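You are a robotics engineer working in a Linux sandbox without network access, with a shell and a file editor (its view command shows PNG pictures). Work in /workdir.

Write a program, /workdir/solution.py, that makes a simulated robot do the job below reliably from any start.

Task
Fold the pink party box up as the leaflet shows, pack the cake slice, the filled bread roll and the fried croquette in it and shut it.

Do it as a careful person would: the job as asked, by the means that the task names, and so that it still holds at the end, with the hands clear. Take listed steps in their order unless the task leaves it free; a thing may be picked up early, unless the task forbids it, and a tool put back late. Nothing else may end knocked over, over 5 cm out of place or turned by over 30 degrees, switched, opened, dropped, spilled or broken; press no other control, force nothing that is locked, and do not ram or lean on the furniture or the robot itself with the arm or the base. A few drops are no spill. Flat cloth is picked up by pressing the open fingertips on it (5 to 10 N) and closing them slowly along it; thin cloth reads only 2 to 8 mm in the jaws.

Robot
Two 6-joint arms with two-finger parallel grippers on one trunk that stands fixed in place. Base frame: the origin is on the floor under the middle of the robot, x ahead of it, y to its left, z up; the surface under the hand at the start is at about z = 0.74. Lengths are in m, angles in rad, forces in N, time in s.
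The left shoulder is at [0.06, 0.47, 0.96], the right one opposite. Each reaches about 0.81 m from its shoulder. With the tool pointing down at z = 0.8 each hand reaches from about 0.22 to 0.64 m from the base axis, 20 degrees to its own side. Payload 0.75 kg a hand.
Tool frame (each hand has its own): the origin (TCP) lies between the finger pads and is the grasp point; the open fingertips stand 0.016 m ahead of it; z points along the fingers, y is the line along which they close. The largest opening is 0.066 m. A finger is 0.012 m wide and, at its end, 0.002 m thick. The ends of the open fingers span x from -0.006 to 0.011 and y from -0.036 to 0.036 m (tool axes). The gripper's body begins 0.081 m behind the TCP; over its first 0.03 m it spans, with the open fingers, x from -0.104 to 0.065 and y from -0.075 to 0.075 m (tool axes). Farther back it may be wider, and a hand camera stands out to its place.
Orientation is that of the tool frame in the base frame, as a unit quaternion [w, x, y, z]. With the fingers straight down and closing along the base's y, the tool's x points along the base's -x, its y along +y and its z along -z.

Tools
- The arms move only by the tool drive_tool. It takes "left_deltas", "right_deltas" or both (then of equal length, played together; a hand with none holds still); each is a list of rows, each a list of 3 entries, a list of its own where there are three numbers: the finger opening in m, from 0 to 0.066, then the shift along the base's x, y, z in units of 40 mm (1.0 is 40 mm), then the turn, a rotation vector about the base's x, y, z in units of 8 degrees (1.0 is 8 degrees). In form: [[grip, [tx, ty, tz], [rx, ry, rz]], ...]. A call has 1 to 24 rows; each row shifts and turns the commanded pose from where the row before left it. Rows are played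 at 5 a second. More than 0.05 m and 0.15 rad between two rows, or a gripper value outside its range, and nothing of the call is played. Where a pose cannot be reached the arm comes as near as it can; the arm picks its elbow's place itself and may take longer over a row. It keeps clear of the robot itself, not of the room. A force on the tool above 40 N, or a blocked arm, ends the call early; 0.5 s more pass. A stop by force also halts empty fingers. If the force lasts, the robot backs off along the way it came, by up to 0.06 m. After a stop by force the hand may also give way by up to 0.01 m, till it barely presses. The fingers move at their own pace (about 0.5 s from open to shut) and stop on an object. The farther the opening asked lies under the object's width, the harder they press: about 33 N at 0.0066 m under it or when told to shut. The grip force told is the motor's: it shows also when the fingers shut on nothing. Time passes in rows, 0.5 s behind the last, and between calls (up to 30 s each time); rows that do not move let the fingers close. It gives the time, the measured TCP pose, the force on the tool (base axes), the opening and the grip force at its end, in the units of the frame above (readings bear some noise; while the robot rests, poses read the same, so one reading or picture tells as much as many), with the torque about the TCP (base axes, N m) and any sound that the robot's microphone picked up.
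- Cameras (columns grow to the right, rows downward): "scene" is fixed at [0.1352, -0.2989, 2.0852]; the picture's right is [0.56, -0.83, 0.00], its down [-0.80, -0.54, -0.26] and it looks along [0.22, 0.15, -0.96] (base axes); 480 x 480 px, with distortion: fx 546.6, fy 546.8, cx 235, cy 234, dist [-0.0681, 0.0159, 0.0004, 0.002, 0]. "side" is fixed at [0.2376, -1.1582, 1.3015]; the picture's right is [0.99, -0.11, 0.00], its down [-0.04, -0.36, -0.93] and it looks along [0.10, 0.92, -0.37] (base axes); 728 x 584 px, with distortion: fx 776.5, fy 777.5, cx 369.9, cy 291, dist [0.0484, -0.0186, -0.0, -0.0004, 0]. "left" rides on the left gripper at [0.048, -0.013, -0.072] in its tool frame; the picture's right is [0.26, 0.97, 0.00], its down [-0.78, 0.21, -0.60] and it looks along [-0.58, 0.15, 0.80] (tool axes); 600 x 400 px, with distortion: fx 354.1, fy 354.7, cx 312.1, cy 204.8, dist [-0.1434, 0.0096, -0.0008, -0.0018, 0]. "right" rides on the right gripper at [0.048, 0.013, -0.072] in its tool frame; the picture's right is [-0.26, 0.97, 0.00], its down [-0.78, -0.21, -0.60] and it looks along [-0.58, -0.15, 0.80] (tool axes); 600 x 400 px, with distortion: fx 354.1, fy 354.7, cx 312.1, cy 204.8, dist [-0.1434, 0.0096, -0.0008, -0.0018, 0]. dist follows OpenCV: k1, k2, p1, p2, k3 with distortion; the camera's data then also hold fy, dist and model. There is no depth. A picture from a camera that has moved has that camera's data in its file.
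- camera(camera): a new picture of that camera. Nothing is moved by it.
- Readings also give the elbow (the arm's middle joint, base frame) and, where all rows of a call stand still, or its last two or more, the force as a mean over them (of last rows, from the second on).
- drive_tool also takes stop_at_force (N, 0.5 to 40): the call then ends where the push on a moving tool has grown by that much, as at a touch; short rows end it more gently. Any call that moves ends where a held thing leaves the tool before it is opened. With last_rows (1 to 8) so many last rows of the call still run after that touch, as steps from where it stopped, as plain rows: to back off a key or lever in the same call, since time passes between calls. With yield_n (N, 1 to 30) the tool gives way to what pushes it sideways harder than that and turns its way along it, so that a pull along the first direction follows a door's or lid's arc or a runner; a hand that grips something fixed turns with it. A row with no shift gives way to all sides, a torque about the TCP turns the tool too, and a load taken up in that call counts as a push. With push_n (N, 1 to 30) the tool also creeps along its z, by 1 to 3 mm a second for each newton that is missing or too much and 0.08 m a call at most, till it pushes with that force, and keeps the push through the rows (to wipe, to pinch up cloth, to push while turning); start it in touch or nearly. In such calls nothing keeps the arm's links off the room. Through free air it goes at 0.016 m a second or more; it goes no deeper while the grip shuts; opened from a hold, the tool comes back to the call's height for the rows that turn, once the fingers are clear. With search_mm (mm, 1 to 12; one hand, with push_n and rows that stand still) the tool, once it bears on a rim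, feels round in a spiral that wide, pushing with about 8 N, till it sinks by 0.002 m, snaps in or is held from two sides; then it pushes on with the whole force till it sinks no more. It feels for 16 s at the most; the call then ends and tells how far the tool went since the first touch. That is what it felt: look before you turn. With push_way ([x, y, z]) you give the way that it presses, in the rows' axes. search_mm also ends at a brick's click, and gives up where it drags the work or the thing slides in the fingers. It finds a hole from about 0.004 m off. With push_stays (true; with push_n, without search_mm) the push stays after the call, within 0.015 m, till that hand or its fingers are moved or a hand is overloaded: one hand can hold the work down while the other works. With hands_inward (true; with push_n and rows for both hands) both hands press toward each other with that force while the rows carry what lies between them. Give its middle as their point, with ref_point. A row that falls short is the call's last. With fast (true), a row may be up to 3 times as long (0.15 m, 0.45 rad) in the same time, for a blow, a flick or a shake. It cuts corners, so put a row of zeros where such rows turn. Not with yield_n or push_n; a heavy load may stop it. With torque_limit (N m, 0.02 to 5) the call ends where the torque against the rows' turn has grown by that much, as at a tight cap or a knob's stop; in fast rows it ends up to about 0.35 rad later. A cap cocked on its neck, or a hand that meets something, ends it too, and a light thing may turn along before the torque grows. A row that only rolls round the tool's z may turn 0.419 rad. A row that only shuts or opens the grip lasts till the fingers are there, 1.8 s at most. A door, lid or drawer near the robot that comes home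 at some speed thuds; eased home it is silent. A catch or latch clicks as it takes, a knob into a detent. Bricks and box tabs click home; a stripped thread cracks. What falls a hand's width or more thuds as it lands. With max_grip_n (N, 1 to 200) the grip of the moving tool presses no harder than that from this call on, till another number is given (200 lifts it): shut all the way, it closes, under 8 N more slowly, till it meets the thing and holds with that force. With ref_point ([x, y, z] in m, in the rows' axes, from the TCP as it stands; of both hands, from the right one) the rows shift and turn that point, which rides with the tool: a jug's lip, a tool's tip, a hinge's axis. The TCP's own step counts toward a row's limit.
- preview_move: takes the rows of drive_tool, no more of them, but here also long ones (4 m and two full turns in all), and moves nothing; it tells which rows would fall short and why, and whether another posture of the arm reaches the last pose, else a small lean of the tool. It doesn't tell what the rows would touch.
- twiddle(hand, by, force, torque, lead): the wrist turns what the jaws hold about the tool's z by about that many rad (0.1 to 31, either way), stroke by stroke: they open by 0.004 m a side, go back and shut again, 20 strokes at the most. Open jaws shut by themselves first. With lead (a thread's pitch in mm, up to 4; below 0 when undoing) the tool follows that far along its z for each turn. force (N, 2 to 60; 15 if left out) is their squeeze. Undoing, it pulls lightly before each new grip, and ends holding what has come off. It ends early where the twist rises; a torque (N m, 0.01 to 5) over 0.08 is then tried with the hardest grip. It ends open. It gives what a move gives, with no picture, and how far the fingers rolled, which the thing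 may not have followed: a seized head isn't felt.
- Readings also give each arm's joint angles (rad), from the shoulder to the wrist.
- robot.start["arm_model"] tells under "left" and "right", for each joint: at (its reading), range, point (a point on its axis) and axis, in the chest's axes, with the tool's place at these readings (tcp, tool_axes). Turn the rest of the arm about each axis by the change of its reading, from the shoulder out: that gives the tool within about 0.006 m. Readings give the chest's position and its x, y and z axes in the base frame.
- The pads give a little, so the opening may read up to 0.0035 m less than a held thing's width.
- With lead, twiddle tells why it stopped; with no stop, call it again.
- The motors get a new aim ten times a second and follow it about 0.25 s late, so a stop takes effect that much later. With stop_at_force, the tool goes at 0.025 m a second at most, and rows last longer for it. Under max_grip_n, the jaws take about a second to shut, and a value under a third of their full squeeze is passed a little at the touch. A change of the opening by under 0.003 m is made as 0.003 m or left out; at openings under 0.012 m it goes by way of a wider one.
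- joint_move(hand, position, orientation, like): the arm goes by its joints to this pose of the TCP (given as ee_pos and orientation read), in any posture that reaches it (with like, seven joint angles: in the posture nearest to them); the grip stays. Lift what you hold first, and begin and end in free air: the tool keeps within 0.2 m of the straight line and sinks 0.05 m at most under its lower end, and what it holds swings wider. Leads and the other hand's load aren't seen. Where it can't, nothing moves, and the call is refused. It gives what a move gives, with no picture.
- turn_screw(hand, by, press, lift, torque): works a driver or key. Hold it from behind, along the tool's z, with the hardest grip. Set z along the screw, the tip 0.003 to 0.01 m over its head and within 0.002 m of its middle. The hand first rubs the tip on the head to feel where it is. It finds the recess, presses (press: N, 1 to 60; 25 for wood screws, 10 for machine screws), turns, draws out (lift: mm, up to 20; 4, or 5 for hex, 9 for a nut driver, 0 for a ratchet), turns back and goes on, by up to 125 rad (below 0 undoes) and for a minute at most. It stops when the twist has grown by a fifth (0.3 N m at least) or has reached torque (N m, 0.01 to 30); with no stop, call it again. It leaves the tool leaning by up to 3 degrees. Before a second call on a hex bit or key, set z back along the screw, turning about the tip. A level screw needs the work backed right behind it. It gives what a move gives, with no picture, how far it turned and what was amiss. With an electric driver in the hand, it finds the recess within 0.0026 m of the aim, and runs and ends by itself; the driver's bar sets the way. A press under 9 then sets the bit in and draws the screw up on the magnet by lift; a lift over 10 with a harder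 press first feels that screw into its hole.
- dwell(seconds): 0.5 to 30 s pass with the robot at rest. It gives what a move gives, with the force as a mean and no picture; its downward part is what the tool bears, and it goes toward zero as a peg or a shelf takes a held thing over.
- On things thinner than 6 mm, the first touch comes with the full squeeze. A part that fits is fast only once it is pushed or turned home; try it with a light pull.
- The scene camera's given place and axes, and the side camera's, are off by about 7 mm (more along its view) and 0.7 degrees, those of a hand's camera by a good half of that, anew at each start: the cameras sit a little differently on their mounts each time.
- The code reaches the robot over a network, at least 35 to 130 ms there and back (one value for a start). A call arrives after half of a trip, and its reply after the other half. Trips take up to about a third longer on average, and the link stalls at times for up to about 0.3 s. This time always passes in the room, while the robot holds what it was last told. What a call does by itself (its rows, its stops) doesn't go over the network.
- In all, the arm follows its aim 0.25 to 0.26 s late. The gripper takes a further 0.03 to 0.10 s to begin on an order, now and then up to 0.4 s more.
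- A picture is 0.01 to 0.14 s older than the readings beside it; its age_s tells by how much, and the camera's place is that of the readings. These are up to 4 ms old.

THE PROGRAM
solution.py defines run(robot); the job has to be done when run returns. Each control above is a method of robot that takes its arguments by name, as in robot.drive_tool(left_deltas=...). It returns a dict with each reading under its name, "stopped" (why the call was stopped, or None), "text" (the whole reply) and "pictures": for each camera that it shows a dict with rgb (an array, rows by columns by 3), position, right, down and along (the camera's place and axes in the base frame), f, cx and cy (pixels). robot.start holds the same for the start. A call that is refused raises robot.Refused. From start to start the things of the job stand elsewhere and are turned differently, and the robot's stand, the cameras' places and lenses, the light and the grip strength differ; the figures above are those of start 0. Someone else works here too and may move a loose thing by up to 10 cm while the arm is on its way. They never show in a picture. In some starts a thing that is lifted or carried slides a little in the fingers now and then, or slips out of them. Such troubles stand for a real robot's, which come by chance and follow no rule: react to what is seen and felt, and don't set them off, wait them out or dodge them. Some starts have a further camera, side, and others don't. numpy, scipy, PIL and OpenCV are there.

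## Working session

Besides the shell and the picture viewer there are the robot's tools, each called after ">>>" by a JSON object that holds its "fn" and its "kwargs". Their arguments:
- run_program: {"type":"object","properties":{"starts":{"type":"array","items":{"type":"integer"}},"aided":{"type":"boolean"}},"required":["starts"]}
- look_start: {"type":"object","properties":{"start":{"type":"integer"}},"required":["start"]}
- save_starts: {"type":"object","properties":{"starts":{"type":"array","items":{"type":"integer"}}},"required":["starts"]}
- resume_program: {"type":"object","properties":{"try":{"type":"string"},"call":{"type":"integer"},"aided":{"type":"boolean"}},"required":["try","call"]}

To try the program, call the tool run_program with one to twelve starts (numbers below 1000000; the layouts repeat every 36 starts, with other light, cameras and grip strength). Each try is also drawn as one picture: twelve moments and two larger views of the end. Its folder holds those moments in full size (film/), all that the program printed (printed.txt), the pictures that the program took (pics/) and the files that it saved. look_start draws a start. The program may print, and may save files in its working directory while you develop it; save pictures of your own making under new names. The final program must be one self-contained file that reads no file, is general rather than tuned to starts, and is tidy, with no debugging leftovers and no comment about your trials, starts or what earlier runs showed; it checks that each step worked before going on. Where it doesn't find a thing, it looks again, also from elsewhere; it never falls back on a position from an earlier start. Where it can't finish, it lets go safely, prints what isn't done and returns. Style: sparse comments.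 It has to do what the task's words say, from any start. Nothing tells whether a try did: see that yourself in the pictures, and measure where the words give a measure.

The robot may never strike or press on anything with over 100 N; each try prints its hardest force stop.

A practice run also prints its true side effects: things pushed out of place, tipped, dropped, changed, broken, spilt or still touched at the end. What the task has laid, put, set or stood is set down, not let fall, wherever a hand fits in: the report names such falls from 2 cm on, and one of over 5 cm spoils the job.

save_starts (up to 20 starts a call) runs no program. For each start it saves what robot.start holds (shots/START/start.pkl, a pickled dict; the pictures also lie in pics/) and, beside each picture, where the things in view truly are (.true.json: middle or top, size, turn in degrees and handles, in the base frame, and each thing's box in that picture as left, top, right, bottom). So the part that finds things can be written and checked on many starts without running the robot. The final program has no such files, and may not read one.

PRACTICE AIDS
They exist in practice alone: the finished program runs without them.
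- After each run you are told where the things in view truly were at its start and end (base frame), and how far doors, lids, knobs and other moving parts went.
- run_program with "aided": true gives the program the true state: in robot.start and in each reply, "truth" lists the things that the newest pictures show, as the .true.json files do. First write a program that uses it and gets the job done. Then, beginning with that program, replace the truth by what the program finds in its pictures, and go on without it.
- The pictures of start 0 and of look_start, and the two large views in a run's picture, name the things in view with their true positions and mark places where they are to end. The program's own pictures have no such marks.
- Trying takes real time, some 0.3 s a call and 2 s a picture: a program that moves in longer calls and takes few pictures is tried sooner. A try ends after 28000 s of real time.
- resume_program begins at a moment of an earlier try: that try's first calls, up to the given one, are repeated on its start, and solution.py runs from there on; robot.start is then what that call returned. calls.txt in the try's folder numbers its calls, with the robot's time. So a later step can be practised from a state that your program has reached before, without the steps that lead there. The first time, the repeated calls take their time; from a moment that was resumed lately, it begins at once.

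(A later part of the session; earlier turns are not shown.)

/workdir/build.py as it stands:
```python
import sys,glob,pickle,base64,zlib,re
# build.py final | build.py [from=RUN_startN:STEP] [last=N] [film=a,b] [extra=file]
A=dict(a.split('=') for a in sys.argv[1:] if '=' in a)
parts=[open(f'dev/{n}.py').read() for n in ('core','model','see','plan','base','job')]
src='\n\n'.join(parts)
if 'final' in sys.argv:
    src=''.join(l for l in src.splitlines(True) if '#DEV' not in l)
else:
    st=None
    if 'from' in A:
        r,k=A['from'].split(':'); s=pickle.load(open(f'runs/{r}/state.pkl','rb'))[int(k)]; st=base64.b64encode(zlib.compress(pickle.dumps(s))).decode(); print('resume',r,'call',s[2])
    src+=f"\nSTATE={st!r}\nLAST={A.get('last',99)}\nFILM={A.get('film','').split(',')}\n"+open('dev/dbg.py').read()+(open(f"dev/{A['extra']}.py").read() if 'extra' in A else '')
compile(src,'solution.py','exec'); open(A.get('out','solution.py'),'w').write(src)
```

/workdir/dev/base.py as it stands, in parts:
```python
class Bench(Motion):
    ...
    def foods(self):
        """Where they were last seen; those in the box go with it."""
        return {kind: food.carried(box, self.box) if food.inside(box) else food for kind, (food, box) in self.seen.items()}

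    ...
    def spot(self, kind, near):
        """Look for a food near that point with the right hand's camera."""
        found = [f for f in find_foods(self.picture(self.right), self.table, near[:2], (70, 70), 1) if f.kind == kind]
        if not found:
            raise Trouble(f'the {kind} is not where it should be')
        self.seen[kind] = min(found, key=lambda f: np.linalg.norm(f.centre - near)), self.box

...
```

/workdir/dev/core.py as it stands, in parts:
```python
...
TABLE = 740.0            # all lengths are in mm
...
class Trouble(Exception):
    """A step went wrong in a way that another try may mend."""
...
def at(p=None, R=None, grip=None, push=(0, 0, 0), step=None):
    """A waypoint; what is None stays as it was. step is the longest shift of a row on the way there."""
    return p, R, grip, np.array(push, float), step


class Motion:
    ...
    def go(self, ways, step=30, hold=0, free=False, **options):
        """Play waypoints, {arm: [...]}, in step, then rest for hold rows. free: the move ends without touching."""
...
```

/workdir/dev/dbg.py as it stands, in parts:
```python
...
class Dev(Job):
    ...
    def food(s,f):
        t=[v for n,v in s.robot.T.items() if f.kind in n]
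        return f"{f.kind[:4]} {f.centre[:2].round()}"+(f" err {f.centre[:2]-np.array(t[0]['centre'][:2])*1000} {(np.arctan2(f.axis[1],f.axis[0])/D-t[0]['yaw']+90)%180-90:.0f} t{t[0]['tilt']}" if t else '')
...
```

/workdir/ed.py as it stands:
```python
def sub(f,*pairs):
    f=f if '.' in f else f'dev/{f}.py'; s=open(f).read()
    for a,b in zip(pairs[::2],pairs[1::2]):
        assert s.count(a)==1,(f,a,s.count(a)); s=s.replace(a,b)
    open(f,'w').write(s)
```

```bash
cd /workdir && for f in $(grep -l 'held thing left\|has slipped' runs/0[6-9]*/log.txt); do echo "=== $f"; grep -B9 -A8 '^trying again.*\(held thing left\|has slipped\)' $f | cut -c1-210; done | grep -v '^--$' | head -120
```

```text
=== runs/071_start34/log.txt
grasp brea [328.  17.] err [-3.   0.7] -19 t0
carry [334.  15.] m=7 r:7(things) c=2 z=[0. 0.] b=[-0. -1.] 0
  #668 carry r:e=[-3 -1 -1] F=[0 1 2] g=65 |
  #669 carry r:e=[-2 -2 -3] F=[ 0 -1  2] g=65 |
  #670 shut r:e=[-2 -1 -4] F=[-4 -4  4] g=56 | box=386,12,-1
  #671 carry r:e=[-2 -1 -4] F=[ -6 -10   0] g=0 | box=393,13,0
#672 confirm 194/12 at 385,17,-0 err [-7.9  3.6 -0.3] wt~94(76) iw~90(104) |
  #673 carry r:e=[0 2 9] F=[-4 -3 15] g=0 | box=394,13,0
  #674 open r:e=[0 5 8] F=[-2 -2 10] g=65 | box=393,13,0
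trying again: the bread roll has slipped
  #675 let_go r:e=[-1 -1 -3] F=[-1 -1 -4] g=66 |
#679 inspect 828/13 at 386,15,-0 err [-7.   1.8 -0.3] wt~95(76) iw~90(104) |
while looking again: not found: bread roll
plan [386.  15.  -0.] m=13 l:13(things) c=0 z=[-0.  -0.6] b=[ 1. -0.] 0 r:14(things) c=0 z=[0.  0.6] b=[ 1. -0.] 0
grasp brea [337.  -6.] err [-1.   4.3] -19 t0
carry [343.  10.] m=4 r:4(things) c=0 z=[0. 0.] b=[-0. -1.] 0
  #703 carry r:e=[-1 -1 -3] F=[ 6 11 -4] g=66 |
  #704 carry r:e=[-1 -2 -1] F=[0 0 2] g=66 |
grasp brea [344.  -2.] err [-1.2  4.5] -14 t1
carry [346.  12.] m=0 r:0(things) c=4 z=[0. 0.] b=[-0. -1.] 0
  #741 carry r:e=[-2 -1 -1] F=[1 1 2] g=66 |
  #742 carry r:e=[-1 -2 -3] F=[0 2 3] g=66 |
  #743 shut r:e=[-2 -3 -4] F=[-3 -4  4] g=54 |
  #744 carry r:e=[-5  0 -3] F=[ -7 -11   0] g=0 | box=412,15,1
#745 confirm 213/4 at 404,18,0 err [-8.2  3.4 -0.7] wt~96(76) iw~90(104) |
  #746 carry r:e=[1 0 7] F=[-2 -3 10] g=0 |
  #747 open r:e=[1 4 6] F=[-4 -6  8] g=64 | bw=19 lbe=78 box=411,0,1
trying again: the bread roll has slipped
  #748 let_go r:e=[-1 -1 -2] F=[ 0  0 -5] g=66 |
#752 inspect 672/81 at 403,4,2 err [-8.3  3.7  1.3] wt~96(76) iw~89(103) |
while looking again: not found: bread roll
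plan [403.   4.   2.] m=7 l:18(things) c=0 z=[ 0.  -0.6] b=[1. 0.] 0 r:14(things) c=0 z=[-0.   0.6] b=[1. 0.] 0
trying again: no way is found to move the bread roll
#776 inspect 805/7 at 403,3,2 err [-8.1  3.   0.7] wt~96(76) iw~89(103) |
while looking again: not found: bread roll
plan [403.   3.   2.] m=7 l:22(j7) c=0 z=[ 0.  -0.6] b=[1. 0.] 0 r:14(things) c=0 z=[-0.   0.6] b=[1. 0.] 0
=== runs/072_start5/log.txt
#379 inspect 767/0 at 429,25,14 err [ 0.6  3.  -0. ] wt~90(70) iw~86(108) |
plan [429.  25.  14.] m=4 r:24(j5) c=2 z=[0.3 0.1] b=[-0.9 -0.2] 0 l:8(things) c=4 z=[ 0.1 -0.6] b=[ 0.2 -0.8] 0
#383 confirm 108/8 at 430,23,14 err [ 1.8  1.5 -0.5] wt~91(70) iw~86(108) |
  #384 approach r:e=[ 3 -2  1] F=[2 0 3] g=66 l:e=[0 1 0] F=[-5  3  3] g=48 |
  #385 pinch l:e=[ 0 -2  1] F=[0 0 2] g=48 |
  #386 shut l:e=[ 0 -1 -2] F=[0 0 1] g=2 | box=427,22,14
#387 confirm 38/7 at 429,23,13 err [ 1.8  0.9 -0.6] wt~91(70) iw~86(108) |
#388 confirm 237/0 at 428,25,14 err [ 0.5  2.8 -0.2] wt~91(70) iw~86(108) |
#389 !! stopped in row 16 (right hand): the held thing left the tool; the commanded pose is now the measured one
trying again: stopped in row 16 (right hand): the held thing left the tool; the commanded pose is now the measured one
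  #390 open l:e=[ 1 -3  2] F=[ 6 -4 -3] g=24 | wt=73 iw=98
  #391 let_go l:e=[ -2 -17  21] F=[ 5 -7 -3] g=24 r:e=[ 3  4 21] F=[ 7 10 -3] g=17 | box=412,14,12 t13
#396 inspect 0/865 0/836 0/782 0/772 at 428,25,14 err [ 48.5 274.8 164.8] fw~89(50) wt~91(52) iw~86(63) | fw=50 wt=52 iw=63 bw=-2 lfe=88 rbe=35 rfe=87 box=379,-250,-151 t4
#401 inspect 0/338 0/321 0/335 0/336 at 530,-380,59 err [ 151.  -131.  -150.2] fw~89(50) wt~91(52) iw~86(63) | box=379,-249,-151 t2
#409 inspect 0/370 0/343 0/345 0/358 at 518,-380,53 err [ 139.  -131.  -156.2] fw~89(50) wt~91(52) iw~86(63) |
#417 inspect 0/377 0/347 0/350 0/365 at 518,-380,53 err [ 139.  -131.  -156.2] fw~89(50) wt~91(52) iw~86(63) |
while looking again: the box is not found
square [ 518. -380.   53.] m=27 r:27(things) c=0 z=[0. 0.] b=[ 0.8 -0.6] 0
=== runs/092_start117/log.txt
carried brea [ 296. -276.] err [2.  4.6] -73 t0 in box axes [-321.7 -437. ]
grasp croq [617. -78.] err [4.3 0.7] -0 t0
carry [ 400. -280.] m=14 r:14(j7) c=20 z=[0.4 0.5] b=[-0.5 -0.6] 0
  #65 carry r:e=[1 2 4] F=[-7 -4  3] g=66 |
close croq [618. -79.] err [4.9 0.3] -0 t0 shift [ 0.6 -0.4] z [0.4 0.5]
  #67 carry r:e=[ 6  4 18] F=[-9 -7 11] g=66 |
  #68 shut r:e=[ 6  8 19] F=[-4 -4  9] g=54 |
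  #69 carry r:e=[-1  0 -4] F=[ 5  2 -4] g=0 |
  #70 carry r:e=[ 1 -1  0] F=[-5  0  3] g=0 |
trying again: the croquette has slipped
  #71 open r:e=[1 0 0] F=[-5  0  3] g=22 |
  #72 let_go r:e=[-1  0 -2] F=[ 5  1 -4] g=22 |
  #73 let_go r:e=[-4  1 -2] F=[ 0  2 -5] g=22 |
#78 inspect 491/0 at 466,239,18 err [1.  6.8 0.1] |
table 238.0 -452.0 foods cake [ 510. -275.] err [4. 6.] 2 t0 brea [ 297. -275.] err [3.3 5.6] -73 t0 croq [626. -57.] err [1.9 7.1] -0 t0
grasp croq [628. -64.] err [ 3.5 -0.1] -0 t0
carry [ 420. -280.] m=8 r:8(j7) c=20 z=[0.5 0.5] b=[-0.5 -0.5] 0
  #84 carry r:e=[2 0 6] F=[-8 -5  2] g=66 |
```

```bash
cd /workdir && for d in runs/092_start*; do echo -n "$(basename $d): rocks $(grep -c ' lock_tabs ' $d/log.txt) | "; grep ' roll_front ' $d/log.txt | cut -c9-60 | tr '\n' ' '; echo; done
cat > /tmp/e.py <<'EOF'
from ed import sub
sub('base',"""        self.go({arm: [at(p - R[:, 2] * 25, grip=grip), at(p, step=8)]})
""","""        halfway = p + R[:, 2] * (self.foods[kind].height - 8 - (p[2] - TABLE)) / R[2, 2]
        self.go({arm: [at(p - R[:, 2] * 30, grip=grip), at(halfway, step=8)]})
        if arm.tip[2] > halfway[2] + 6.5 + self.attempt / 2:
            raise Trouble(f'a finger has come down on the {kind}')
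        self.go({arm: [at(p, step=8)]})
""","(0, 58, 14)]","(0, 58, 24)]")
EOF
python3 /tmp/e.py; python3 build.py last=2
```

```text
092_start112: rocks 8 | oll_front r:e=[ 3 -1  2] F=[-4 -8  4] g=52 | fw=90 w oll_front r:e=[ 7  3 11] F=[1 4 4] g=19 | iw=65 box= 
092_start113: rocks 8 | oll_front r:e=[ 3 -1  1] F=[-5 -9  4] g=52 | fw=90 w oll_front r:e=[ 5  5 11] F=[5 8 3] g=19 | iw=63 
092_start114: rocks 8 | oll_front r:e=[ 1 -1  0] F=[-3 -7  6] g=52 | fw=90 w oll_front r:e=[2 4 6] F=[4 8 1] g=20 | iw=65 box=400 
092_start115: rocks 0 | 
092_start116: rocks 8 | oll_front r:e=[2 0 1] F=[-5 -8  4] g=51 | fw=90 wt=9 oll_front r:e=[ 6  3 11] F=[2 4 5] g=19 | iw=64 box= 
092_start117: rocks 8 | oll_front r:e=[0 0 2] F=[-4 -7  5] g=52 | fw=90 wt=9 oll_front r:e=[2 5 9] F=[4 7 2] g=20 | iw=64 box=422 
092_start118: rocks 8 | oll_front r:e=[ 1 -2  0] F=[-4 -8  5] g=51 | fw=90 w oll_front r:e=[ 4  3 10] F=[4 7 4] g=19 | iw=64 box= 
092_start119: rocks 8 | oll_front r:e=[ 2 -1 -1] F=[-4 -7  5] g=52 | fw=90 w oll_front r:e=[5 3 9] F=[4 6 4] g=19 | iw=65 box=419 
092_start120: rocks 8 | oll_front r:e=[3 0 1] F=[-4 -8  5] g=52 | fw=90 wt=9 oll_front r:e=[4 4 8] F=[5 9 1] g=20 | iw=66 box=412 
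092_start121: rocks 8 | oll_front r:e=[ 1 -1  1] F=[-4 -7  5] g=52 | fw=90 w oll_front r:e=[2 4 8] F=[3 5 4] g=20 | iw=65 box=405 
092_start122: rocks 8 | oll_front r:e=[ 2 -2  1] F=[-4 -8  3] g=52 | fw=90 w oll_front r:e=[ 4  2 11] F=[3 5 6] g=18 | iw=64 box= 
092_start123: rocks 8 | oll_front r:e=[ 0 -1  1] F=[-2 -6  5] g=52 | fw=90 w oll_front r:e=[ 3  3 11] F=[2 3 6] g=19 | iw=64 box= 
```

>>> {"fn": "run_program", "kwargs": {"starts": [115,117,114], "aided": true}}

```text
start 115: the program ran to its end; ended at 259 s after 112 calls; force stops 0; side effects: none; picture: runs/093_start115/film.png
truly, at the start (base frame, m): pink party box middle [0.395, 0.074, 0.741], turned -41.0 degrees; cake slice middle [0.608, -0.083, 0.754], turned 167.0 degrees; pink party box inside top [0.396, 0.076, 0.743], turned -41.0 degrees; filled bread roll middle [0.376, -0.224, 0.754], turned 155.0 degrees; fried croquette middle [0.498, -0.189, 0.75], turned -14.0 degrees; pink party box left side middle [0.312, 0.147, 0.741], turned to -0.0 degrees (shut 90.0, open 0.0); pink party box left front ear middle [0.251, 0.077, 0.741], turned to -0.0 degrees (shut 90.0, open 0.0); pink party box left back ear middle [0.372, 0.217, 0.741], turned to 0.0 degrees (shut 90.0, open 0.0); pink party box front wall middle [0.333, 0.002, 0.741], turned to -0.0 degrees (shut 90.0, open 0.0); pink party box back wall middle [0.458, 0.147, 0.741], turned to -0.0 degrees (shut 90.0, open 0.0); pink party box right front ear middle [0.418, -0.068, 0.741], turned to -0.0 degrees (shut 90.0, open 0.0); pink party box wall top middle [0.311, -0.022, 0.741], turned to -0.0 degrees (shut 90.0, open 0.0); pink party box inner wall middle [0.291, -0.047, 0.741], turned to -0.0 degrees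 (shut 90.0, open 0.0); pink party box right side middle [0.479, 0.002, 0.741], turned to -0.0 degrees (shut 90.0, open 0.0); pink party box left lid wing middle [0.445, 0.282, 0.741], turned to 0.0 degrees (shut 90.0, open 0.0); pink party box lid middle [0.517, 0.215, 0.741], turned to -0.0 degrees (shut 90.0, open 0.0)
truly, at the end (base frame, m): pink party box middle [0.395, 0.074, 0.741], turned -41.0 degrees; cake slice middle [0.495, -0.359, 0.754], turned 90.0 degrees; pink party box inside top [0.396, 0.076, 0.743], turned -41.0 degrees; filled bread roll middle [0.374, -0.281, 0.754], turned 156.0 degrees; fried croquette middle [0.492, -0.283, 0.75], turned -3.0 degrees; pink party box right front ear middle [0.418, -0.068, 0.741], turned to -0.0 degrees (shut 90.0, open 0.0); pink party box left lid wing middle [0.445, 0.282, 0.741], turned to 0.0 degrees (shut 90.0, open 0.0); pink party box left back ear middle [0.372, 0.217, 0.741], turned to 0.0 degrees (shut 90.0, open 0.0); pink party box left side middle [0.312, 0.147, 0.741], turned to -0.0 degrees (shut 90.0, open 0.0); pink party box right side middle [0.479, 0.002, 0.741], turned to -0.0 degrees (shut 90.0, open 0.0); pink party box lid middle [0.517, 0.215, 0.741], turned to -0.0 degrees (shut 90.0, open 0.0); pink party box back wall middle [0.458, 0.147, 0.741], turned to -0.0 degrees (shut 90.0, open 0.0); pink party box inner wall middle [0.291, -0.047, 0.741], turned to -0.0 degrees (shut 90.0, open 0.0); pink party box lid flap middle [0.573, 0.28, 0.741], turned to -0.0 degrees (shut 90.0, open 0.0); pink party box wall top middle [0.311, -0.022, 0.741], turned to -0.0 degrees (shut 90.0, open 0.0); pink party box front wall middle [0.333, 0.002, 0.741], turned to -0.0 degrees (shut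 90.0, open 0.0)
truly, parts that move: pink party box left side turns from 90 (shut) to 0 (open) degrees: -0 at the start, -0 to -0 on the way, -0 at the end; pink party box left front ear turns from 90 (shut) to 0 (open) degrees: -0 at the start, -0 to -0 on the way, -0 at the end; pink party box left back ear turns from 90 (shut) to 0 (open) degrees: 0 at the start, 0 to 0 on the way, 0 at the end; pink party box front wall turns from 90 (shut) to 0 (open) degrees: -0 at the start, -0 to -0 on the way, -0 at the end; pink party box back wall turns from 90 (shut) to 0 (open) degrees: -0 at the start, -0 to -0 on the way, -0 at the end; pink party box right front ear turns from 90 (shut) to 0 (open) degrees: -0 at the start, -0 to -0 on the way, -0 at the end; pink party box wall top turns from 90 (shut) to 0 (open) degrees: -0 at the start, -0 to -0 on the way, -0 at the end; pink party box inner wall turns from 90 (shut) to 0 (open) degrees: -0 at the start, -0 to -0 on the way, -0 at the end
1 trying again: the cake slice is not held well
1 DONE at call 112 cpu 18

start 117: the program ran to its end; ended at 179 s after 77 calls; force stops 0; side effects: none; picture: runs/093_start117/film.png
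truly, at the start (base frame, m): pink party box middle [0.465, 0.232, 0.741], turned 18.0 degrees; cake slice middle [0.613, -0.191, 0.754], turned 37.0 degrees; pink party box inside top [0.464, 0.234, 0.743], turned 18.0 degrees; filled bread roll middle [0.304, -0.179, 0.754], turned -117.0 degrees; fried croquette middle [0.613, -0.079, 0.75], turned 140.0 degrees; pink party box left side middle [0.36, 0.198, 0.741], turned to -0.0 degrees (shut 90.0, open 0.0); pink party box left front ear middle [0.388, 0.11, 0.741], turned to -0.0 degrees (shut 90.0, open 0.0); pink party box left back ear middle [0.331, 0.286, 0.741], turned to 0.0 degrees (shut 90.0, open 0.0); pink party box front wall middle [0.494, 0.141, 0.741], turned to -0.0 degrees (shut 90.0, open 0.0); pink party box back wall middle [0.436, 0.323, 0.741], turned to -0.0 degrees (shut 90.0, open 0.0); pink party box wall top middle [0.504, 0.11, 0.741], turned to -0.0 degrees (shut 90.0, open 0.0); pink party box inner wall middle [0.514, 0.08, 0.741], turned to -0.0 degrees (shut 90.0, open 0.0); pink party box left lid wing middle [0.313, 0.382, 0.741], turned to 0.0 degrees (shut 90.0, open 0.0); pink party box right side middle [0.57, 0.266, 0.741], turned to -0.0 degrees (shut 90.0, open 0.0); pink party box lid middle [0.408, 0.409, 0.741], turned to -0.0 degrees (shut 90.0, open 0.0); pink party box right front ear middle [0.598, 0.178, 0.741], turned to -0.0 degrees (shut 90.0, open 0.0)
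truly, at the end (base frame, m): pink party box middle [0.465, 0.232, 0.741], turned 18.0 degrees; cake slice middle [0.503, -0.283, 0.754], turned 134.0 degrees; pink party box inside top [0.464, 0.234, 0.743], turned 18.0 degrees; filled bread roll middle [0.309, -0.268, 0.754], turned -120.0 degrees; fried croquette middle [0.404, -0.284, 0.75], turned 179.0 degrees; pink party box lid flap middle [0.382, 0.491, 0.741], turned to -0.0 degrees (shut 90.0, open 0.0); pink party box lid middle [0.408, 0.409, 0.741], turned to -0.0 degrees (shut 90.0, open 0.0); pink party box left lid wing middle [0.313, 0.382, 0.741], turned to 0.0 degrees (shut 90.0, open 0.0); pink party box right lid wing middle [0.501, 0.442, 0.741], turned to 0.0 degrees (shut 90.0, open 0.0); pink party box back wall middle [0.436, 0.323, 0.741], turned to -0.0 degrees (shut 90.0, open 0.0); pink party box left back ear middle [0.331, 0.286, 0.741], turned to 0.0 degrees (shut 90.0, open 0.0); pink party box right back ear middle [0.542, 0.354, 0.741], turned to 0.0 degrees (shut 90.0, open 0.0); pink party box left side middle [0.36, 0.198, 0.741], turned to -0.0 degrees (shut 90.0, open 0.0); pink party box right side middle [0.57, 0.266, 0.741], turned to -0.0 degrees (shut 90.0, open 0.0); pink party box inner wall middle [0.514, 0.08, 0.741], turned to -0.0 degrees (shut 90.0, open 0.0); pink party box left front ear middle [0.388, 0.11, 0.741], turned to -0.0 degrees (shut 90.0, open 0.0)
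truly, parts that move: pink party box left side turns from 90 (shut) to 0 (open) degrees: -0 at the start, -0 to -0 on the way, -0 at the end; pink party box left front ear turns from 90 (shut) to 0 (open) degrees: -0 at the start, -0 to -0 on the way, -0 at the end; pink party box left back ear turns from 90 (shut) to 0 (open) degrees: 0 at the start, 0 to 0 on the way, 0 at the end; pink party box front wall turns from 90 (shut) to 0 (open) degrees: -0 at the start, -0 to -0 on the way, -0 at the end; pink party box back wall turns from 90 (shut) to 0 (open) degrees: -0 at the start, -0 to -0 on the way, -0 at the end; pink party box wall top turns from 90 (shut) to 0 (open) degrees: -0 at the start, -0 to -0 on the way, -0 at the end; pink party box inner wall turns from 90 (shut) to 0 (open) degrees: -0 at the start, -0 to -0 on the way, -0 at the end; pink party box left lid wing turns from 90 (shut) to 0 (open) degrees: 0 at the start, 0 to 0 on the way, 0 at the end
1 trying again: the bread roll is not where it should be
1 DONE at call 77 cpu 12

start 114: the program ran to its end; ended at 175 s after 74 calls; force stops 0; side effects: none; picture: runs/093_start114/film.png
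truly, at the start (base frame, m): pink party box middle [0.425, 0.331, 0.741], turned -1.0 degrees; cake slice middle [0.605, -0.09, 0.754], turned -89.0 degrees; pink party box inside top [0.425, 0.332, 0.743], turned -1.0 degrees; filled bread roll middle [0.52, 0.044, 0.754], turned 4.0 degrees; fried croquette middle [0.521, -0.044, 0.75], turned 136.0 degrees; pink party box left front ear middle [0.313, 0.24, 0.741], turned to -0.0 degrees (shut 90.0, open 0.0); pink party box left side middle [0.314, 0.333, 0.741], turned to -0.0 degrees (shut 90.0, open 0.0); pink party box front wall middle [0.423, 0.235, 0.741], turned to -0.0 degrees (shut 90.0, open 0.0); pink party box wall top middle [0.422, 0.202, 0.741], turned to -0.0 degrees (shut 90.0, open 0.0); pink party box inner wall middle [0.422, 0.17, 0.741], turned to -0.0 degrees (shut 90.0, open 0.0); pink party box left back ear middle [0.316, 0.425, 0.741], turned to 0.0 degrees (shut 90.0, open 0.0); pink party box back wall middle [0.427, 0.426, 0.741], turned to -0.0 degrees (shut 90.0, open 0.0); pink party box right front ear middle [0.534, 0.236, 0.741], turned to -0.0 degrees (shut 90.0, open 0.0); pink party box right side middle [0.536, 0.328, 0.741], turned to -0.0 degrees (shut 90.0, open 0.0); pink party box right back ear middle [0.537, 0.421, 0.741], turned to 0.0 degrees (shut 90.0, open 0.0); pink party box left lid wing middle [0.33, 0.522, 0.741], turned to 0.0 degrees (shut 90.0, open 0.0)
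truly, at the end (base frame, m): pink party box middle [0.425, 0.331, 0.741], turned -1.0 degrees; cake slice middle [0.502, -0.273, 0.754], turned 179.0 degrees; pink party box inside top [0.425, 0.332, 0.743], turned -1.0 degrees; filled bread roll middle [0.313, -0.273, 0.754], turned 123.0 degrees; fried croquette middle [0.407, -0.27, 0.75], turned 29.0 degrees; pink party box left lid wing middle [0.33, 0.522, 0.741], turned to 0.0 degrees (shut 90.0, open 0.0); pink party box lid flap middle [0.43, 0.603, 0.741], turned to -0.0 degrees (shut 90.0, open 0.0); pink party box lid middle [0.429, 0.517, 0.741], turned to -0.0 degrees (shut 90.0, open 0.0); pink party box left back ear middle [0.316, 0.425, 0.741], turned to 0.0 degrees (shut 90.0, open 0.0); pink party box back wall middle [0.427, 0.426, 0.741], turned to -0.0 degrees (shut 90.0, open 0.0); pink party box right lid wing middle [0.527, 0.518, 0.741], turned to 0.0 degrees (shut 90.0, open 0.0); pink party box left side middle [0.314, 0.333, 0.741], turned to -0.0 degrees (shut 90.0, open 0.0); pink party box right back ear middle [0.537, 0.421, 0.741], turned to 0.0 degrees (shut 90.0, open 0.0); pink party box right side middle [0.536, 0.328, 0.741], turned to -0.0 degrees (shut 90.0, open 0.0)
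truly, parts that move: pink party box left front ear turns from 90 (shut) to 0 (open) degrees: -0 at the start, -0 to -0 on the way, -0 at the end; pink party box left side turns from 90 (shut) to 0 (open) degrees: -0 at the start, -0 to -0 on the way, -0 at the end; pink party box front wall turns from 90 (shut) to 0 (open) degrees: -0 at the start, -0 to -0 on the way, -0 at the end; pink party box wall top turns from 90 (shut) to 0 (open) degrees: -0 at the start, -0 to -0 on the way, -0 at the end; pink party box inner wall turns from 90 (shut) to 0 (open) degrees: -0 at the start, -0 to -0 on the way, -0 at the end; pink party box left back ear turns from 90 (shut) to 0 (open) degrees: 0 at the start, 0 to 0 on the way, 0 at the end; pink party box back wall turns from 90 (shut) to 0 (open) degrees: -0 at the start, -0 to -0 on the way, -0 at the end; pink party box right front ear turns from 90 (shut) to 0 (open) degrees: -0 at the start, -0 to -0 on the way, -0 at the end
1 DONE at call 74 cpu 7
```

```bash
cd /workdir && for s in 115 117 114; do sed -n '/=== step 1 /,/=== step 2/p' runs/093_start$s/log.txt | cut -c1-130 | grep -A13 '^grasp.*\[ *6'; done
```

```text
grasp brea [ 382. -221.] err [6.1 2.9] 25 t0
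carry [ 380. -280.] m=28 r:28(j7) c=0 z=[0. 0.] b=[ 1. -0.] 0
  #57 carry r:e=[0 1 1] F=[-4 -2  2] g=66 |
close brea [ 383. -221.] err [6.6 3.3] 25 t0 shift [0.5 0.4] z [0. 0.]
  #59 carry r:e=[-1 -1 -1] F=[0 1 2] g=66 |
  #60 carry r:e=[ 0 -1 -1] F=[0 1 3] g=66 |
  #61 shut r:e=[-1 -2 -3] F=[-3 -1  3] g=44 |
  #62 carry r:e=[ 1  0 -1] F=[ 5  5 -3] g=44 |
  #63 carry r:e=[0 0 1] F=[1 0 2] g=44 |
  #64 carry r:e=[-1 -1 -1] F=[ 0 -1  3] g=44 |
  #65 open r:e=[-1 -1 -1] F=[0 0 2] g=58 |
  #66 carry r:e=[-1  0  0] F=[ 6  3 -2] g=66 |
carried brea [ 381. -278.] err [6.8 2.8] 24 t0 in box axes [ 219.  -279.8]
grasp croq [ 504. -187.] err [6.  2.1] 1 t0
carry [ 500. -280.] m=30 r:30(j5) c=0 z=[0. 0.] b=[-1.   0.2] 0
  #71 carry r:e=[1 4 4] F=[1 0 2] g=66 |
close croq [ 504. -187.] err [5.8 2.1] 0 t0 shift [-0.2  0. ] z [0. 0.]
  #73 carry r:e=[ 2 -1  1] F=[0 1 1] g=46 |
  #74 carry r:e=[2 0 1] F=[2 2 2] g=46 |
  #75 shut r:e=[ 1 -2 -3] F=[0 2 2] g=23 |
  #76 carry r:e=[ 2  0 -2] F=[ 7  2 -3] g=23 |
  #77 carry r:e=[ 0 -1  1] F=[0 0 1] g=23 |
  #78 carry r:e=[-1  1  0] F=[1 0 3] g=23 |
  #79 open r:e=[-2  1 -1] F=[-2 -2  2] g=31 |
  #80 carry r:e=[ 0  0 -1] F=[-8 -3  1] g=66 |
carried croq [ 499. -280.] err [6.5 2.6] 0 t0 in box axes [ 309.7 -204.6]
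grasp cake [610. -81.] err [1.9 1.9] 0 t0
carry [ 500. -360.] m=15 r:15(j7) c=20 z=[0.6 0.2] b=[-0.7 -0.2] 0
  #84 carry r:e=[2 2 3] F=[-6 -6  3] g=66 |
close cake [610. -81.] err [2.2 1.9] 0 t0 shift [ 0.3 -0. ] z [0.6 0.2]
  #86 carry r:e=[2 1 2] F=[-7 -6  4] g=66 |
  #87 carry r:e=[2 1 3] F=[-8 -6  3] g=66 |
  #88 shut r:e=[3 1 3] F=[-7 -5  2] g=35 |
trying again: the cake slice is not held well
  #89 open r:e=[3 1 3] F=[-6 -6  2] g=57 |
  #90 let_go r:e=[1 2 5] F=[ 8  6 -3] g=57 |
  #91 let_go r:e=[1 2 4] F=[ 8  6 -3] g=57 |
#96 inspect 517/0 at 398,77,-41 err [2.8 3.  0.3] |
table 238.0 -500.0 foods cake [619. -79.] err [2.2 1.6] 0 t0 brea [ 378. -279.] err [4.4 2.2] 24 t0 croq [ 496. -280.] err [4.5 3.
grasp cake [619. -80.] err [2.3 1.2] 1 t0
carry [ 500. -360.] m=11 r:11(j7) c=11 z=[0.6 0.2] b=[-0.7 -0.2] 0
  #102 carry r:e=[6 0 6] F=[-7 -6  2] g=64 |
close cake [620. -79.] err [2.7 1.6] 1 t0 shift [0.4 0.3] z [0.6 0.2]
  #104 carry r:e=[2 1 3] F=[-8 -6  2] g=64 |
  #105 carry r:e=[2 1 2] F=[-9 -7  2] g=64 |
  #106 shut r:e=[2 0 2] F=[-7 -6  3] g=36 |
  #107 carry r:e=[ 1 -2 -3] F=[ 8  4 -4] g=36 |
  #108 carry r:e=[ 0 -1  1] F=[ 1 -1  1] g=36 |
  #109 carry r:e=[1 3 1] F=[-6 -4  2] g=36 |
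  #110 open r:e=[3 3 1] F=[ 0 -1  2] g=49 |
  #111 carry r:e=[-1  3 -1] F=[ 8  5 -3] g=66 |
carried cake [ 501. -355.] err [5.6 4.3] 0 t0 in box axes [ 359.6 -260. ]
DONE at call 112
grasp cake [ 616. -193.] err [ 2.7 -1.9] 0 t0
carry [ 500. -280.] m=20 r:20(j11) c=8 z=[0.3 0.2] b=[-0.7 -0.6] 0
  #41 carry r:e=[4 0 6] F=[0 1 3] g=66 |
close cake [ 617. -193.] err [ 3.8 -2. ] 0 t0 shift [ 1.1 -0.1] z [0.3 0.3]
  #43 carry r:e=[1 3 3] F=[-8 -5  3] g=66 |
  #44 carry r:e=[1 2 3] F=[-9 -4  2] g=66 |
  #45 shut r:e=[2 5 4] F=[-10  -5   3] g=36 |
  #46 carry r:e=[ 2  0 -2] F=[-1  0 -1] g=36 |
  #47 carry r:e=[0 0 0] F=[2 1 1] g=36 |
  #48 carry r:e=[-2  0  0] F=[-8 -2  4] g=36 |
  #49 open r:e=[0 1 0] F=[-2  0  2] g=49 |
  #50 carry r:e=[-1  2 -1] F=[10  2 -2] g=66 |
carried cake [ 505. -280.] err [1.9 2.5] -0 t0 in box axes [-124.8 -505.8]
grasp brea [ 306. -178.] err [-0.4 36. ] -63 t0
--
grasp croq [617. -80.] err [ 3.7 -1.2] 0 t0
carry [ 400. -280.] m=14 r:14(j7) c=30 z=[0.4 0.5] b=[-0.5 -0.6] 0
  #67 carry r:e=[3 2 5] F=[-7 -3  3] g=66 |
close croq [618. -80.] err [ 4.8 -1.1] 0 t0 shift [1.1 0. ] z [0.4 0.5]
  #69 carry r:e=[-1  2  2] F=[-8 -4  3] g=66 |
  #70 carry r:e=[-1  1  2] F=[-10  -5   3] g=66 |
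  #71 shut r:e=[-1  4  2] F=[-7 -5  2] g=56 |
  #72 carry r:e=[-4  1 -4] F=[ 6  2 -6] g=56 |
  #73 carry r:e=[0 0 0] F=[-4  1  2] g=56 |
  #74 carry r:e=[ 2 -1  1] F=[-4 -2  3] g=56 |
  #75 open r:e=[4 0 1] F=[-3  0  2] g=65 |
  #76 carry r:e=[-1  0  0] F=[ 0  0 -4] g=65 |
carried croq [ 408. -284.] err [3.5 0.1] 0 t0 in box axes [-218.5 -478.8]
DONE at call 77
grasp cake [604. -93.] err [-0.8 -2.8] 1 t0
carry [ 500. -280.] m=12 r:12(j7) c=13 z=[0.6 0. ] b=[-0.8 -0. ] 0
  #36 carry r:e=[3 0 5] F=[-8 -7  2] g=66 |
close cake [603. -92.] err [-1.9 -2.2] 0 t0 shift [-1.1  0.6] z [0.6 0. ]
  #38 carry r:e=[1 1 4] F=[-8 -7  3] g=66 |
  #39 carry r:e=[0 1 4] F=[-9 -7  4] g=66 |
  #40 shut r:e=[1 1 4] F=[-7 -6  3] g=45 |
  #41 carry r:e=[ 0  1 -2] F=[ 8  6 -3] g=45 |
  #42 carry r:e=[0 2 1] F=[-8 -7  2] g=45 |
  #43 carry r:e=[2 1 3] F=[-10  -6   7] g=46 |
  #44 open r:e=[2 1 0] F=[-7 -6  3] g=62 |
  #45 carry r:e=[ 1 -1 -1] F=[10 10 -3] g=66 |
carried cake [ 500. -277.] err [-2.3 -4.3] -0 t0 in box axes [  90.3 -602. ]
grasp croq [525. -48.] err [ 4.4 -3.6] -0 t0
```

```bash
cd /workdir && cat > /tmp/e.py <<'EOF'
from ed import sub
sub('base',"""        centre = self.foods[kind].centre
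        self.spot(kind, p)
        if np.linalg.norm(self.foods[kind].centre - centre) > 4 + self.attempt:
""","""        food = self.foods[kind]
        self.spot(kind, p)
        if np.linalg.norm(self.foods[kind].centre - food.centre) > 4 + self.attempt:
""","(self.foods[kind].height - 8 - (p[2] - TABLE))","(TABLE + food.height - 8 - p[2])","if not o.width - 14 < held","if not food.width - 14 < held")
EOF
python3 /tmp/e.py; python3 build.py
```

```text
(no output)
```

>>> {"fn": "run_program", "kwargs": {"starts": [124,125,126,127,128,129,130,131,132,133,134,135], "aided": true}}

```text
start 124: the program ran to its end; ended at 1233 s after 527 calls; force stops 0; side effects: none; picture: runs/094_start124/film.png
truly, at the start (base frame, m): pink party box middle [0.331, 0.101, 0.741], turned -21.0 degrees; cake slice middle [0.385, -0.242, 0.754], turned 9.0 degrees; pink party box inside top [0.332, 0.103, 0.743], turned -21.0 degrees; filled bread roll middle [0.496, -0.093, 0.754], turned 84.0 degrees; fried croquette middle [0.525, -0.169, 0.75], turned -23.0 degrees; pink party box back wall middle [0.365, 0.191, 0.741], turned to -0.0 degrees (shut 90.0, open 0.0); pink party box left side middle [0.227, 0.141, 0.741], turned to -0.0 degrees (shut 90.0, open 0.0); pink party box left back ear middle [0.26, 0.227, 0.741], turned to 0.0 degrees (shut 90.0, open 0.0); pink party box right side middle [0.434, 0.062, 0.741], turned to -0.0 degrees (shut 90.0, open 0.0); pink party box front wall middle [0.297, 0.012, 0.741], turned to -0.0 degrees (shut 90.0, open 0.0); pink party box right back ear middle [0.467, 0.149, 0.741], turned to 0.0 degrees (shut 90.0, open 0.0); pink party box lid middle [0.397, 0.276, 0.741], turned to -0.0 degrees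 (shut 90.0, open 0.0); pink party box left front ear middle [0.195, 0.054, 0.741], turned to -0.0 degrees (shut 90.0, open 0.0); pink party box wall top middle [0.285, -0.018, 0.741], turned to -0.0 degrees (shut 90.0, open 0.0); pink party box left lid wing middle [0.306, 0.313, 0.741], turned to 0.0 degrees (shut 90.0, open 0.0); pink party box inner wall middle [0.274, -0.048, 0.741], turned to -0.0 degrees (shut 90.0, open 0.0)
truly, at the end (base frame, m): pink party box middle [0.388, 0.004, 0.741], turned -2.0 degrees; cake slice middle [0.411, -0.007, 0.757], turned -3.0 degrees; pink party box inside top [0.388, 0.005, 0.743], turned -2.0 degrees; filled bread roll middle [0.344, 0.002, 0.757], turned 74.0 degrees; fried croquette middle [0.393, 0.043, 0.753], turned -2.0 degrees; pink party box wall top middle [0.385, -0.06, 0.799], turned to 90.8 degrees (shut 90.0, open 0.0); pink party box left front ear middle [0.334, -0.058, 0.77], turned to 89.6 degrees (shut 90.0, open 0.0); pink party box front wall middle [0.385, -0.063, 0.771], turned to 89.5 degrees (shut 90.0, open 0.0); pink party box inner wall middle [0.385, -0.056, 0.771], turned to 88.5 degrees (shut 90.0, open 0.0); pink party box lid flap middle [0.386, -0.051, 0.768], turned to 84.7 degrees (shut 90.0, open 0.0); pink party box left side middle [0.306, 0.007, 0.771], turned to 90.6 degrees (shut 90.0, open 0.0); pink party box left lid wing middle [0.312, 0.012, 0.775], turned to 92.2 degrees (shut 90.0, open 0.0); pink party box right front ear middle [0.437, -0.061, 0.77], turned to 89.6 degrees (shut 90.0, open 0.0); pink party box lid middle [0.388, 0.011, 0.796], turned to 95.0 degrees (shut 90.0, open 0.0); pink party box left back ear middle [0.338, 0.069, 0.77], turned to 89.9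 degrees (shut 90.0, open 0.0); pink party box back wall middle [0.39, 0.071, 0.771], turned to 88.0 degrees (shut 90.0, open 0.0)
truly, parts that move: pink party box back wall turns from 90 (shut) to 0 (open) degrees: -0 at the start, -0.4 to 90.5 on the way, 88 at the end; pink party box left side turns from 90 (shut) to 0 (open) degrees: -0 at the start, -0 to 160.8 on the way, 90.6 at the end; pink party box left back ear turns from 90 (shut) to 0 (open) degrees: 0 at the start, -77.2 to 169 on the way, 89.9 at the end; pink party box right side turns from 90 (shut) to 0 (open) degrees: -0 at the start, -0 to 160.7 on the way, 90.8 at the end; pink party box front wall turns from 90 (shut) to 0 (open) degrees: -0 at the start, -0 to 90.5 on the way, 89.5 at the end; pink party box right back ear turns from 90 (shut) to 0 (open) degrees: 0 at the start, -77.1 to 170 on the way, 89.5 at the end; pink party box lid turns from 90 (shut) to 0 (open) degrees: -0 at the start, -0.3 to 95 on the way, 95 at the end; pink party box left front ear turns from 90 (shut) to 0 (open) degrees: -0 at the start, -77.2 to 157 on the way, 89.6 at the end
17 DONE at call 527 cpu 318

start 125: the program ran to its end; ended at 1174 s after 507 calls; force stops 0; side effects: none; picture: runs/094_start125/film.png
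truly, at the start (base frame, m): pink party box middle [0.44, 0.062, 0.741], turned -28.0 degrees; cake slice middle [0.513, -0.279, 0.754], turned -64.0 degrees; pink party box inside top [0.441, 0.064, 0.743], turned -28.0 degrees; filled bread roll middle [0.299, -0.198, 0.754], turned -165.0 degrees; fried croquette middle [0.492, -0.164, 0.75], turned 139.0 degrees; pink party box left side middle [0.342, 0.113, 0.741], turned to -0.0 degrees (shut 90.0, open 0.0); pink party box left front ear middle [0.299, 0.031, 0.741], turned to -0.0 degrees (shut 90.0, open 0.0); pink party box front wall middle [0.395, -0.023, 0.741], turned to -0.0 degrees (shut 90.0, open 0.0); pink party box wall top middle [0.38, -0.052, 0.741], turned to -0.0 degrees (shut 90.0, open 0.0); pink party box left back ear middle [0.385, 0.195, 0.741], turned to 0.0 degrees (shut 90.0, open 0.0); pink party box inner wall middle [0.366, -0.08, 0.741], turned to -0.0 degrees (shut 90.0, open 0.0); pink party box back wall middle [0.484, 0.147, 0.741], turned to -0.0 degrees (shut 90.0, open 0.0); pink party box right side middle [0.538, 0.011, 0.741], turned to -0.0 degrees (shut 90.0, open 0.0); pink party box right front ear middle [0.495, -0.071, 0.741], turned to -0.0 degrees (shut 90.0, open 0.0); pink party box left lid wing middle [0.44, 0.275, 0.741], turned to 0.0 degrees (shut 90.0, open 0.0); pink party box right back ear middle [0.581, 0.093, 0.741], turned to 0.0 degrees (shut 90.0, open 0.0)
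truly, at the end (base frame, m): pink party box middle [0.384, 0.007, 0.741], turned -1.0 degrees; cake slice middle [0.407, -0.004, 0.757], turned 0.0 degrees; pink party box inside top [0.384, 0.009, 0.743], turned -1.0 degrees; filled bread roll middle [0.335, 0.004, 0.757], turned -166.0 degrees; fried croquette middle [0.388, 0.042, 0.753], turned -178.0 degrees; pink party box wall top middle [0.383, -0.056, 0.8], turned to 88.9 degrees (shut 90.0, open 0.0); pink party box left front ear middle [0.332, -0.055, 0.77], turned to 89.6 degrees (shut 90.0, open 0.0); pink party box front wall middle [0.383, -0.059, 0.771], turned to 89.5 degrees (shut 90.0, open 0.0); pink party box inner wall middle [0.383, -0.052, 0.771], turned to 90.4 degrees (shut 90.0, open 0.0); pink party box lid flap middle [0.383, -0.048, 0.768], turned to 84.8 degrees (shut 90.0, open 0.0); pink party box left side middle [0.303, 0.008, 0.771], turned to 90.4 degrees (shut 90.0, open 0.0); pink party box left lid wing middle [0.308, 0.013, 0.775], turned to 92.2 degrees (shut 90.0, open 0.0); pink party box right front ear middle [0.435, -0.056, 0.77], turned to 89.6 degrees (shut 90.0, open 0.0); pink party box lid middle [0.384, 0.014, 0.796], turned to 95.0 degrees (shut 90.0, open 0.0); pink party box left back ear middle [0.333, 0.071, 0.77], turned to 89.8 degrees (shut 90.0, open 0.0); pink party box back wall middle [0.385, 0.075, 0.771], turned to 88.0 degrees (shut 90.0, open 0.0)
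truly, parts that move: pink party box left side turns from 90 (shut) to 0 (open) degrees: -0 at the start, -0 to 161.2 on the way, 90.4 at the end; pink party box left front ear turns from 90 (shut) to 0 (open) degrees: -0 at the start, -78.8 to 156.5 on the way, 89.6 at the end; pink party box front wall turns from 90 (shut) to 0 (open) degrees: -0 at the start, -0 to 90.5 on the way, 89.5 at the end; pink party box wall top turns from 90 (shut) to 0 (open) degrees: -0 at the start, -0 to 96.8 on the way, 88.9 at the end; pink party box left back ear turns from 90 (shut) to 0 (open) degrees: 0 at the start, -78.7 to 168 on the way, 89.8 at the end; pink party box inner wall turns from 90 (shut) to 0 (open) degrees: -0 at the start, -0 to 109.8 on the way, 90.4 at the end; pink party box back wall turns from 90 (shut) to 0 (open) degrees: -0 at the start, -0.3 to 90.5 on the way, 88 at the end; pink party box right side turns from 90 (shut) to 0 (open) degrees: -0 at the start, -0 to 160.8 on the way, 90.9 at the end
17 DONE at call 507 cpu 296

start 126: the program ran to its end; ended at 1145 s after 498 calls; force stops 0; side effects: none; picture: runs/094_start126/film.png
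truly, at the start (base frame, m): pink party box middle [0.422, 0.068, 0.741], turned -12.0 degrees; cake slice middle [0.298, -0.186, 0.754], turned -160.0 degrees; pink party box inside top [0.423, 0.07, 0.743], turned -12.0 degrees; filled bread roll middle [0.481, -0.311, 0.754], turned 73.0 degrees; fried croquette middle [0.6, -0.202, 0.75], turned 50.0 degrees; pink party box left side middle [0.314, 0.092, 0.741], turned to -0.0 degrees (shut 90.0, open 0.0); pink party box left back ear middle [0.335, 0.182, 0.741], turned to 0.0 degrees (shut 90.0, open 0.0); pink party box left front ear middle [0.294, 0.001, 0.741], turned to -0.0 degrees (shut 90.0, open 0.0); pink party box back wall middle [0.443, 0.162, 0.741], turned to -0.0 degrees (shut 90.0, open 0.0); pink party box front wall middle [0.402, -0.025, 0.741], turned to -0.0 degrees (shut 90.0, open 0.0); pink party box wall top middle [0.395, -0.057, 0.741], turned to -0.0 degrees (shut 90.0, open 0.0); pink party box inner wall middle [0.388, -0.088, 0.741], turned to -0.0 degrees (shut 90.0, open 0.0); pink party box left lid wing middle [0.367, 0.274, 0.741], turned to 0.0 degrees (shut 90.0, open 0.0); pink party box right side middle [0.53, 0.044, 0.741], turned to -0.0 degrees (shut 90.0, open 0.0); pink party box lid middle [0.463, 0.25, 0.741], turned to -0.0 degrees (shut 90.0, open 0.0); pink party box right back ear middle [0.55, 0.135, 0.741], turned to 0.0 degrees (shut 90.0, open 0.0)
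truly, at the end (base frame, m): pink party box middle [0.394, 0.002, 0.741], turned -2.0 degrees; cake slice middle [0.422, -0.002, 0.757], turned 178.0 degrees; pink party box inside top [0.394, 0.004, 0.743], turned -2.0 degrees; filled bread roll middle [0.356, 0.003, 0.757], turned 72.0 degrees; fried croquette middle [0.398, 0.042, 0.753], turned 0.0 degrees; pink party box wall top middle [0.392, -0.062, 0.8], turned to 87.7 degrees (shut 90.0, open 0.0); pink party box front wall middle [0.392, -0.065, 0.771], turned to 89.5 degrees (shut 90.0, open 0.0); pink party box inner wall middle [0.392, -0.058, 0.771], turned to 91.6 degrees (shut 90.0, open 0.0); pink party box lid flap middle [0.392, -0.053, 0.768], turned to 84.8 degrees (shut 90.0, open 0.0); pink party box left side middle [0.313, 0.004, 0.771], turned to 91.1 degrees (shut 90.0, open 0.0); pink party box left lid wing middle [0.317, 0.009, 0.775], turned to 91.4 degrees (shut 90.0, open 0.0); pink party box lid middle [0.394, 0.009, 0.796], turned to 95.0 degrees (shut 90.0, open 0.0); pink party box right front ear middle [0.444, -0.063, 0.771], turned to 89.6 degrees (shut 90.0, open 0.0); pink party box left back ear middle [0.344, 0.067, 0.77], turned to 89.5 degrees (shut 90.0, open 0.0); pink party box back wall middle [0.396, 0.069, 0.771], turned to 88.0 degrees (shut 90.0, open 0.0); pink party box right lid wing middle [0.467, 0.005, 0.775], turned to 100.4 degrees (shut 90.0, open 0.0)
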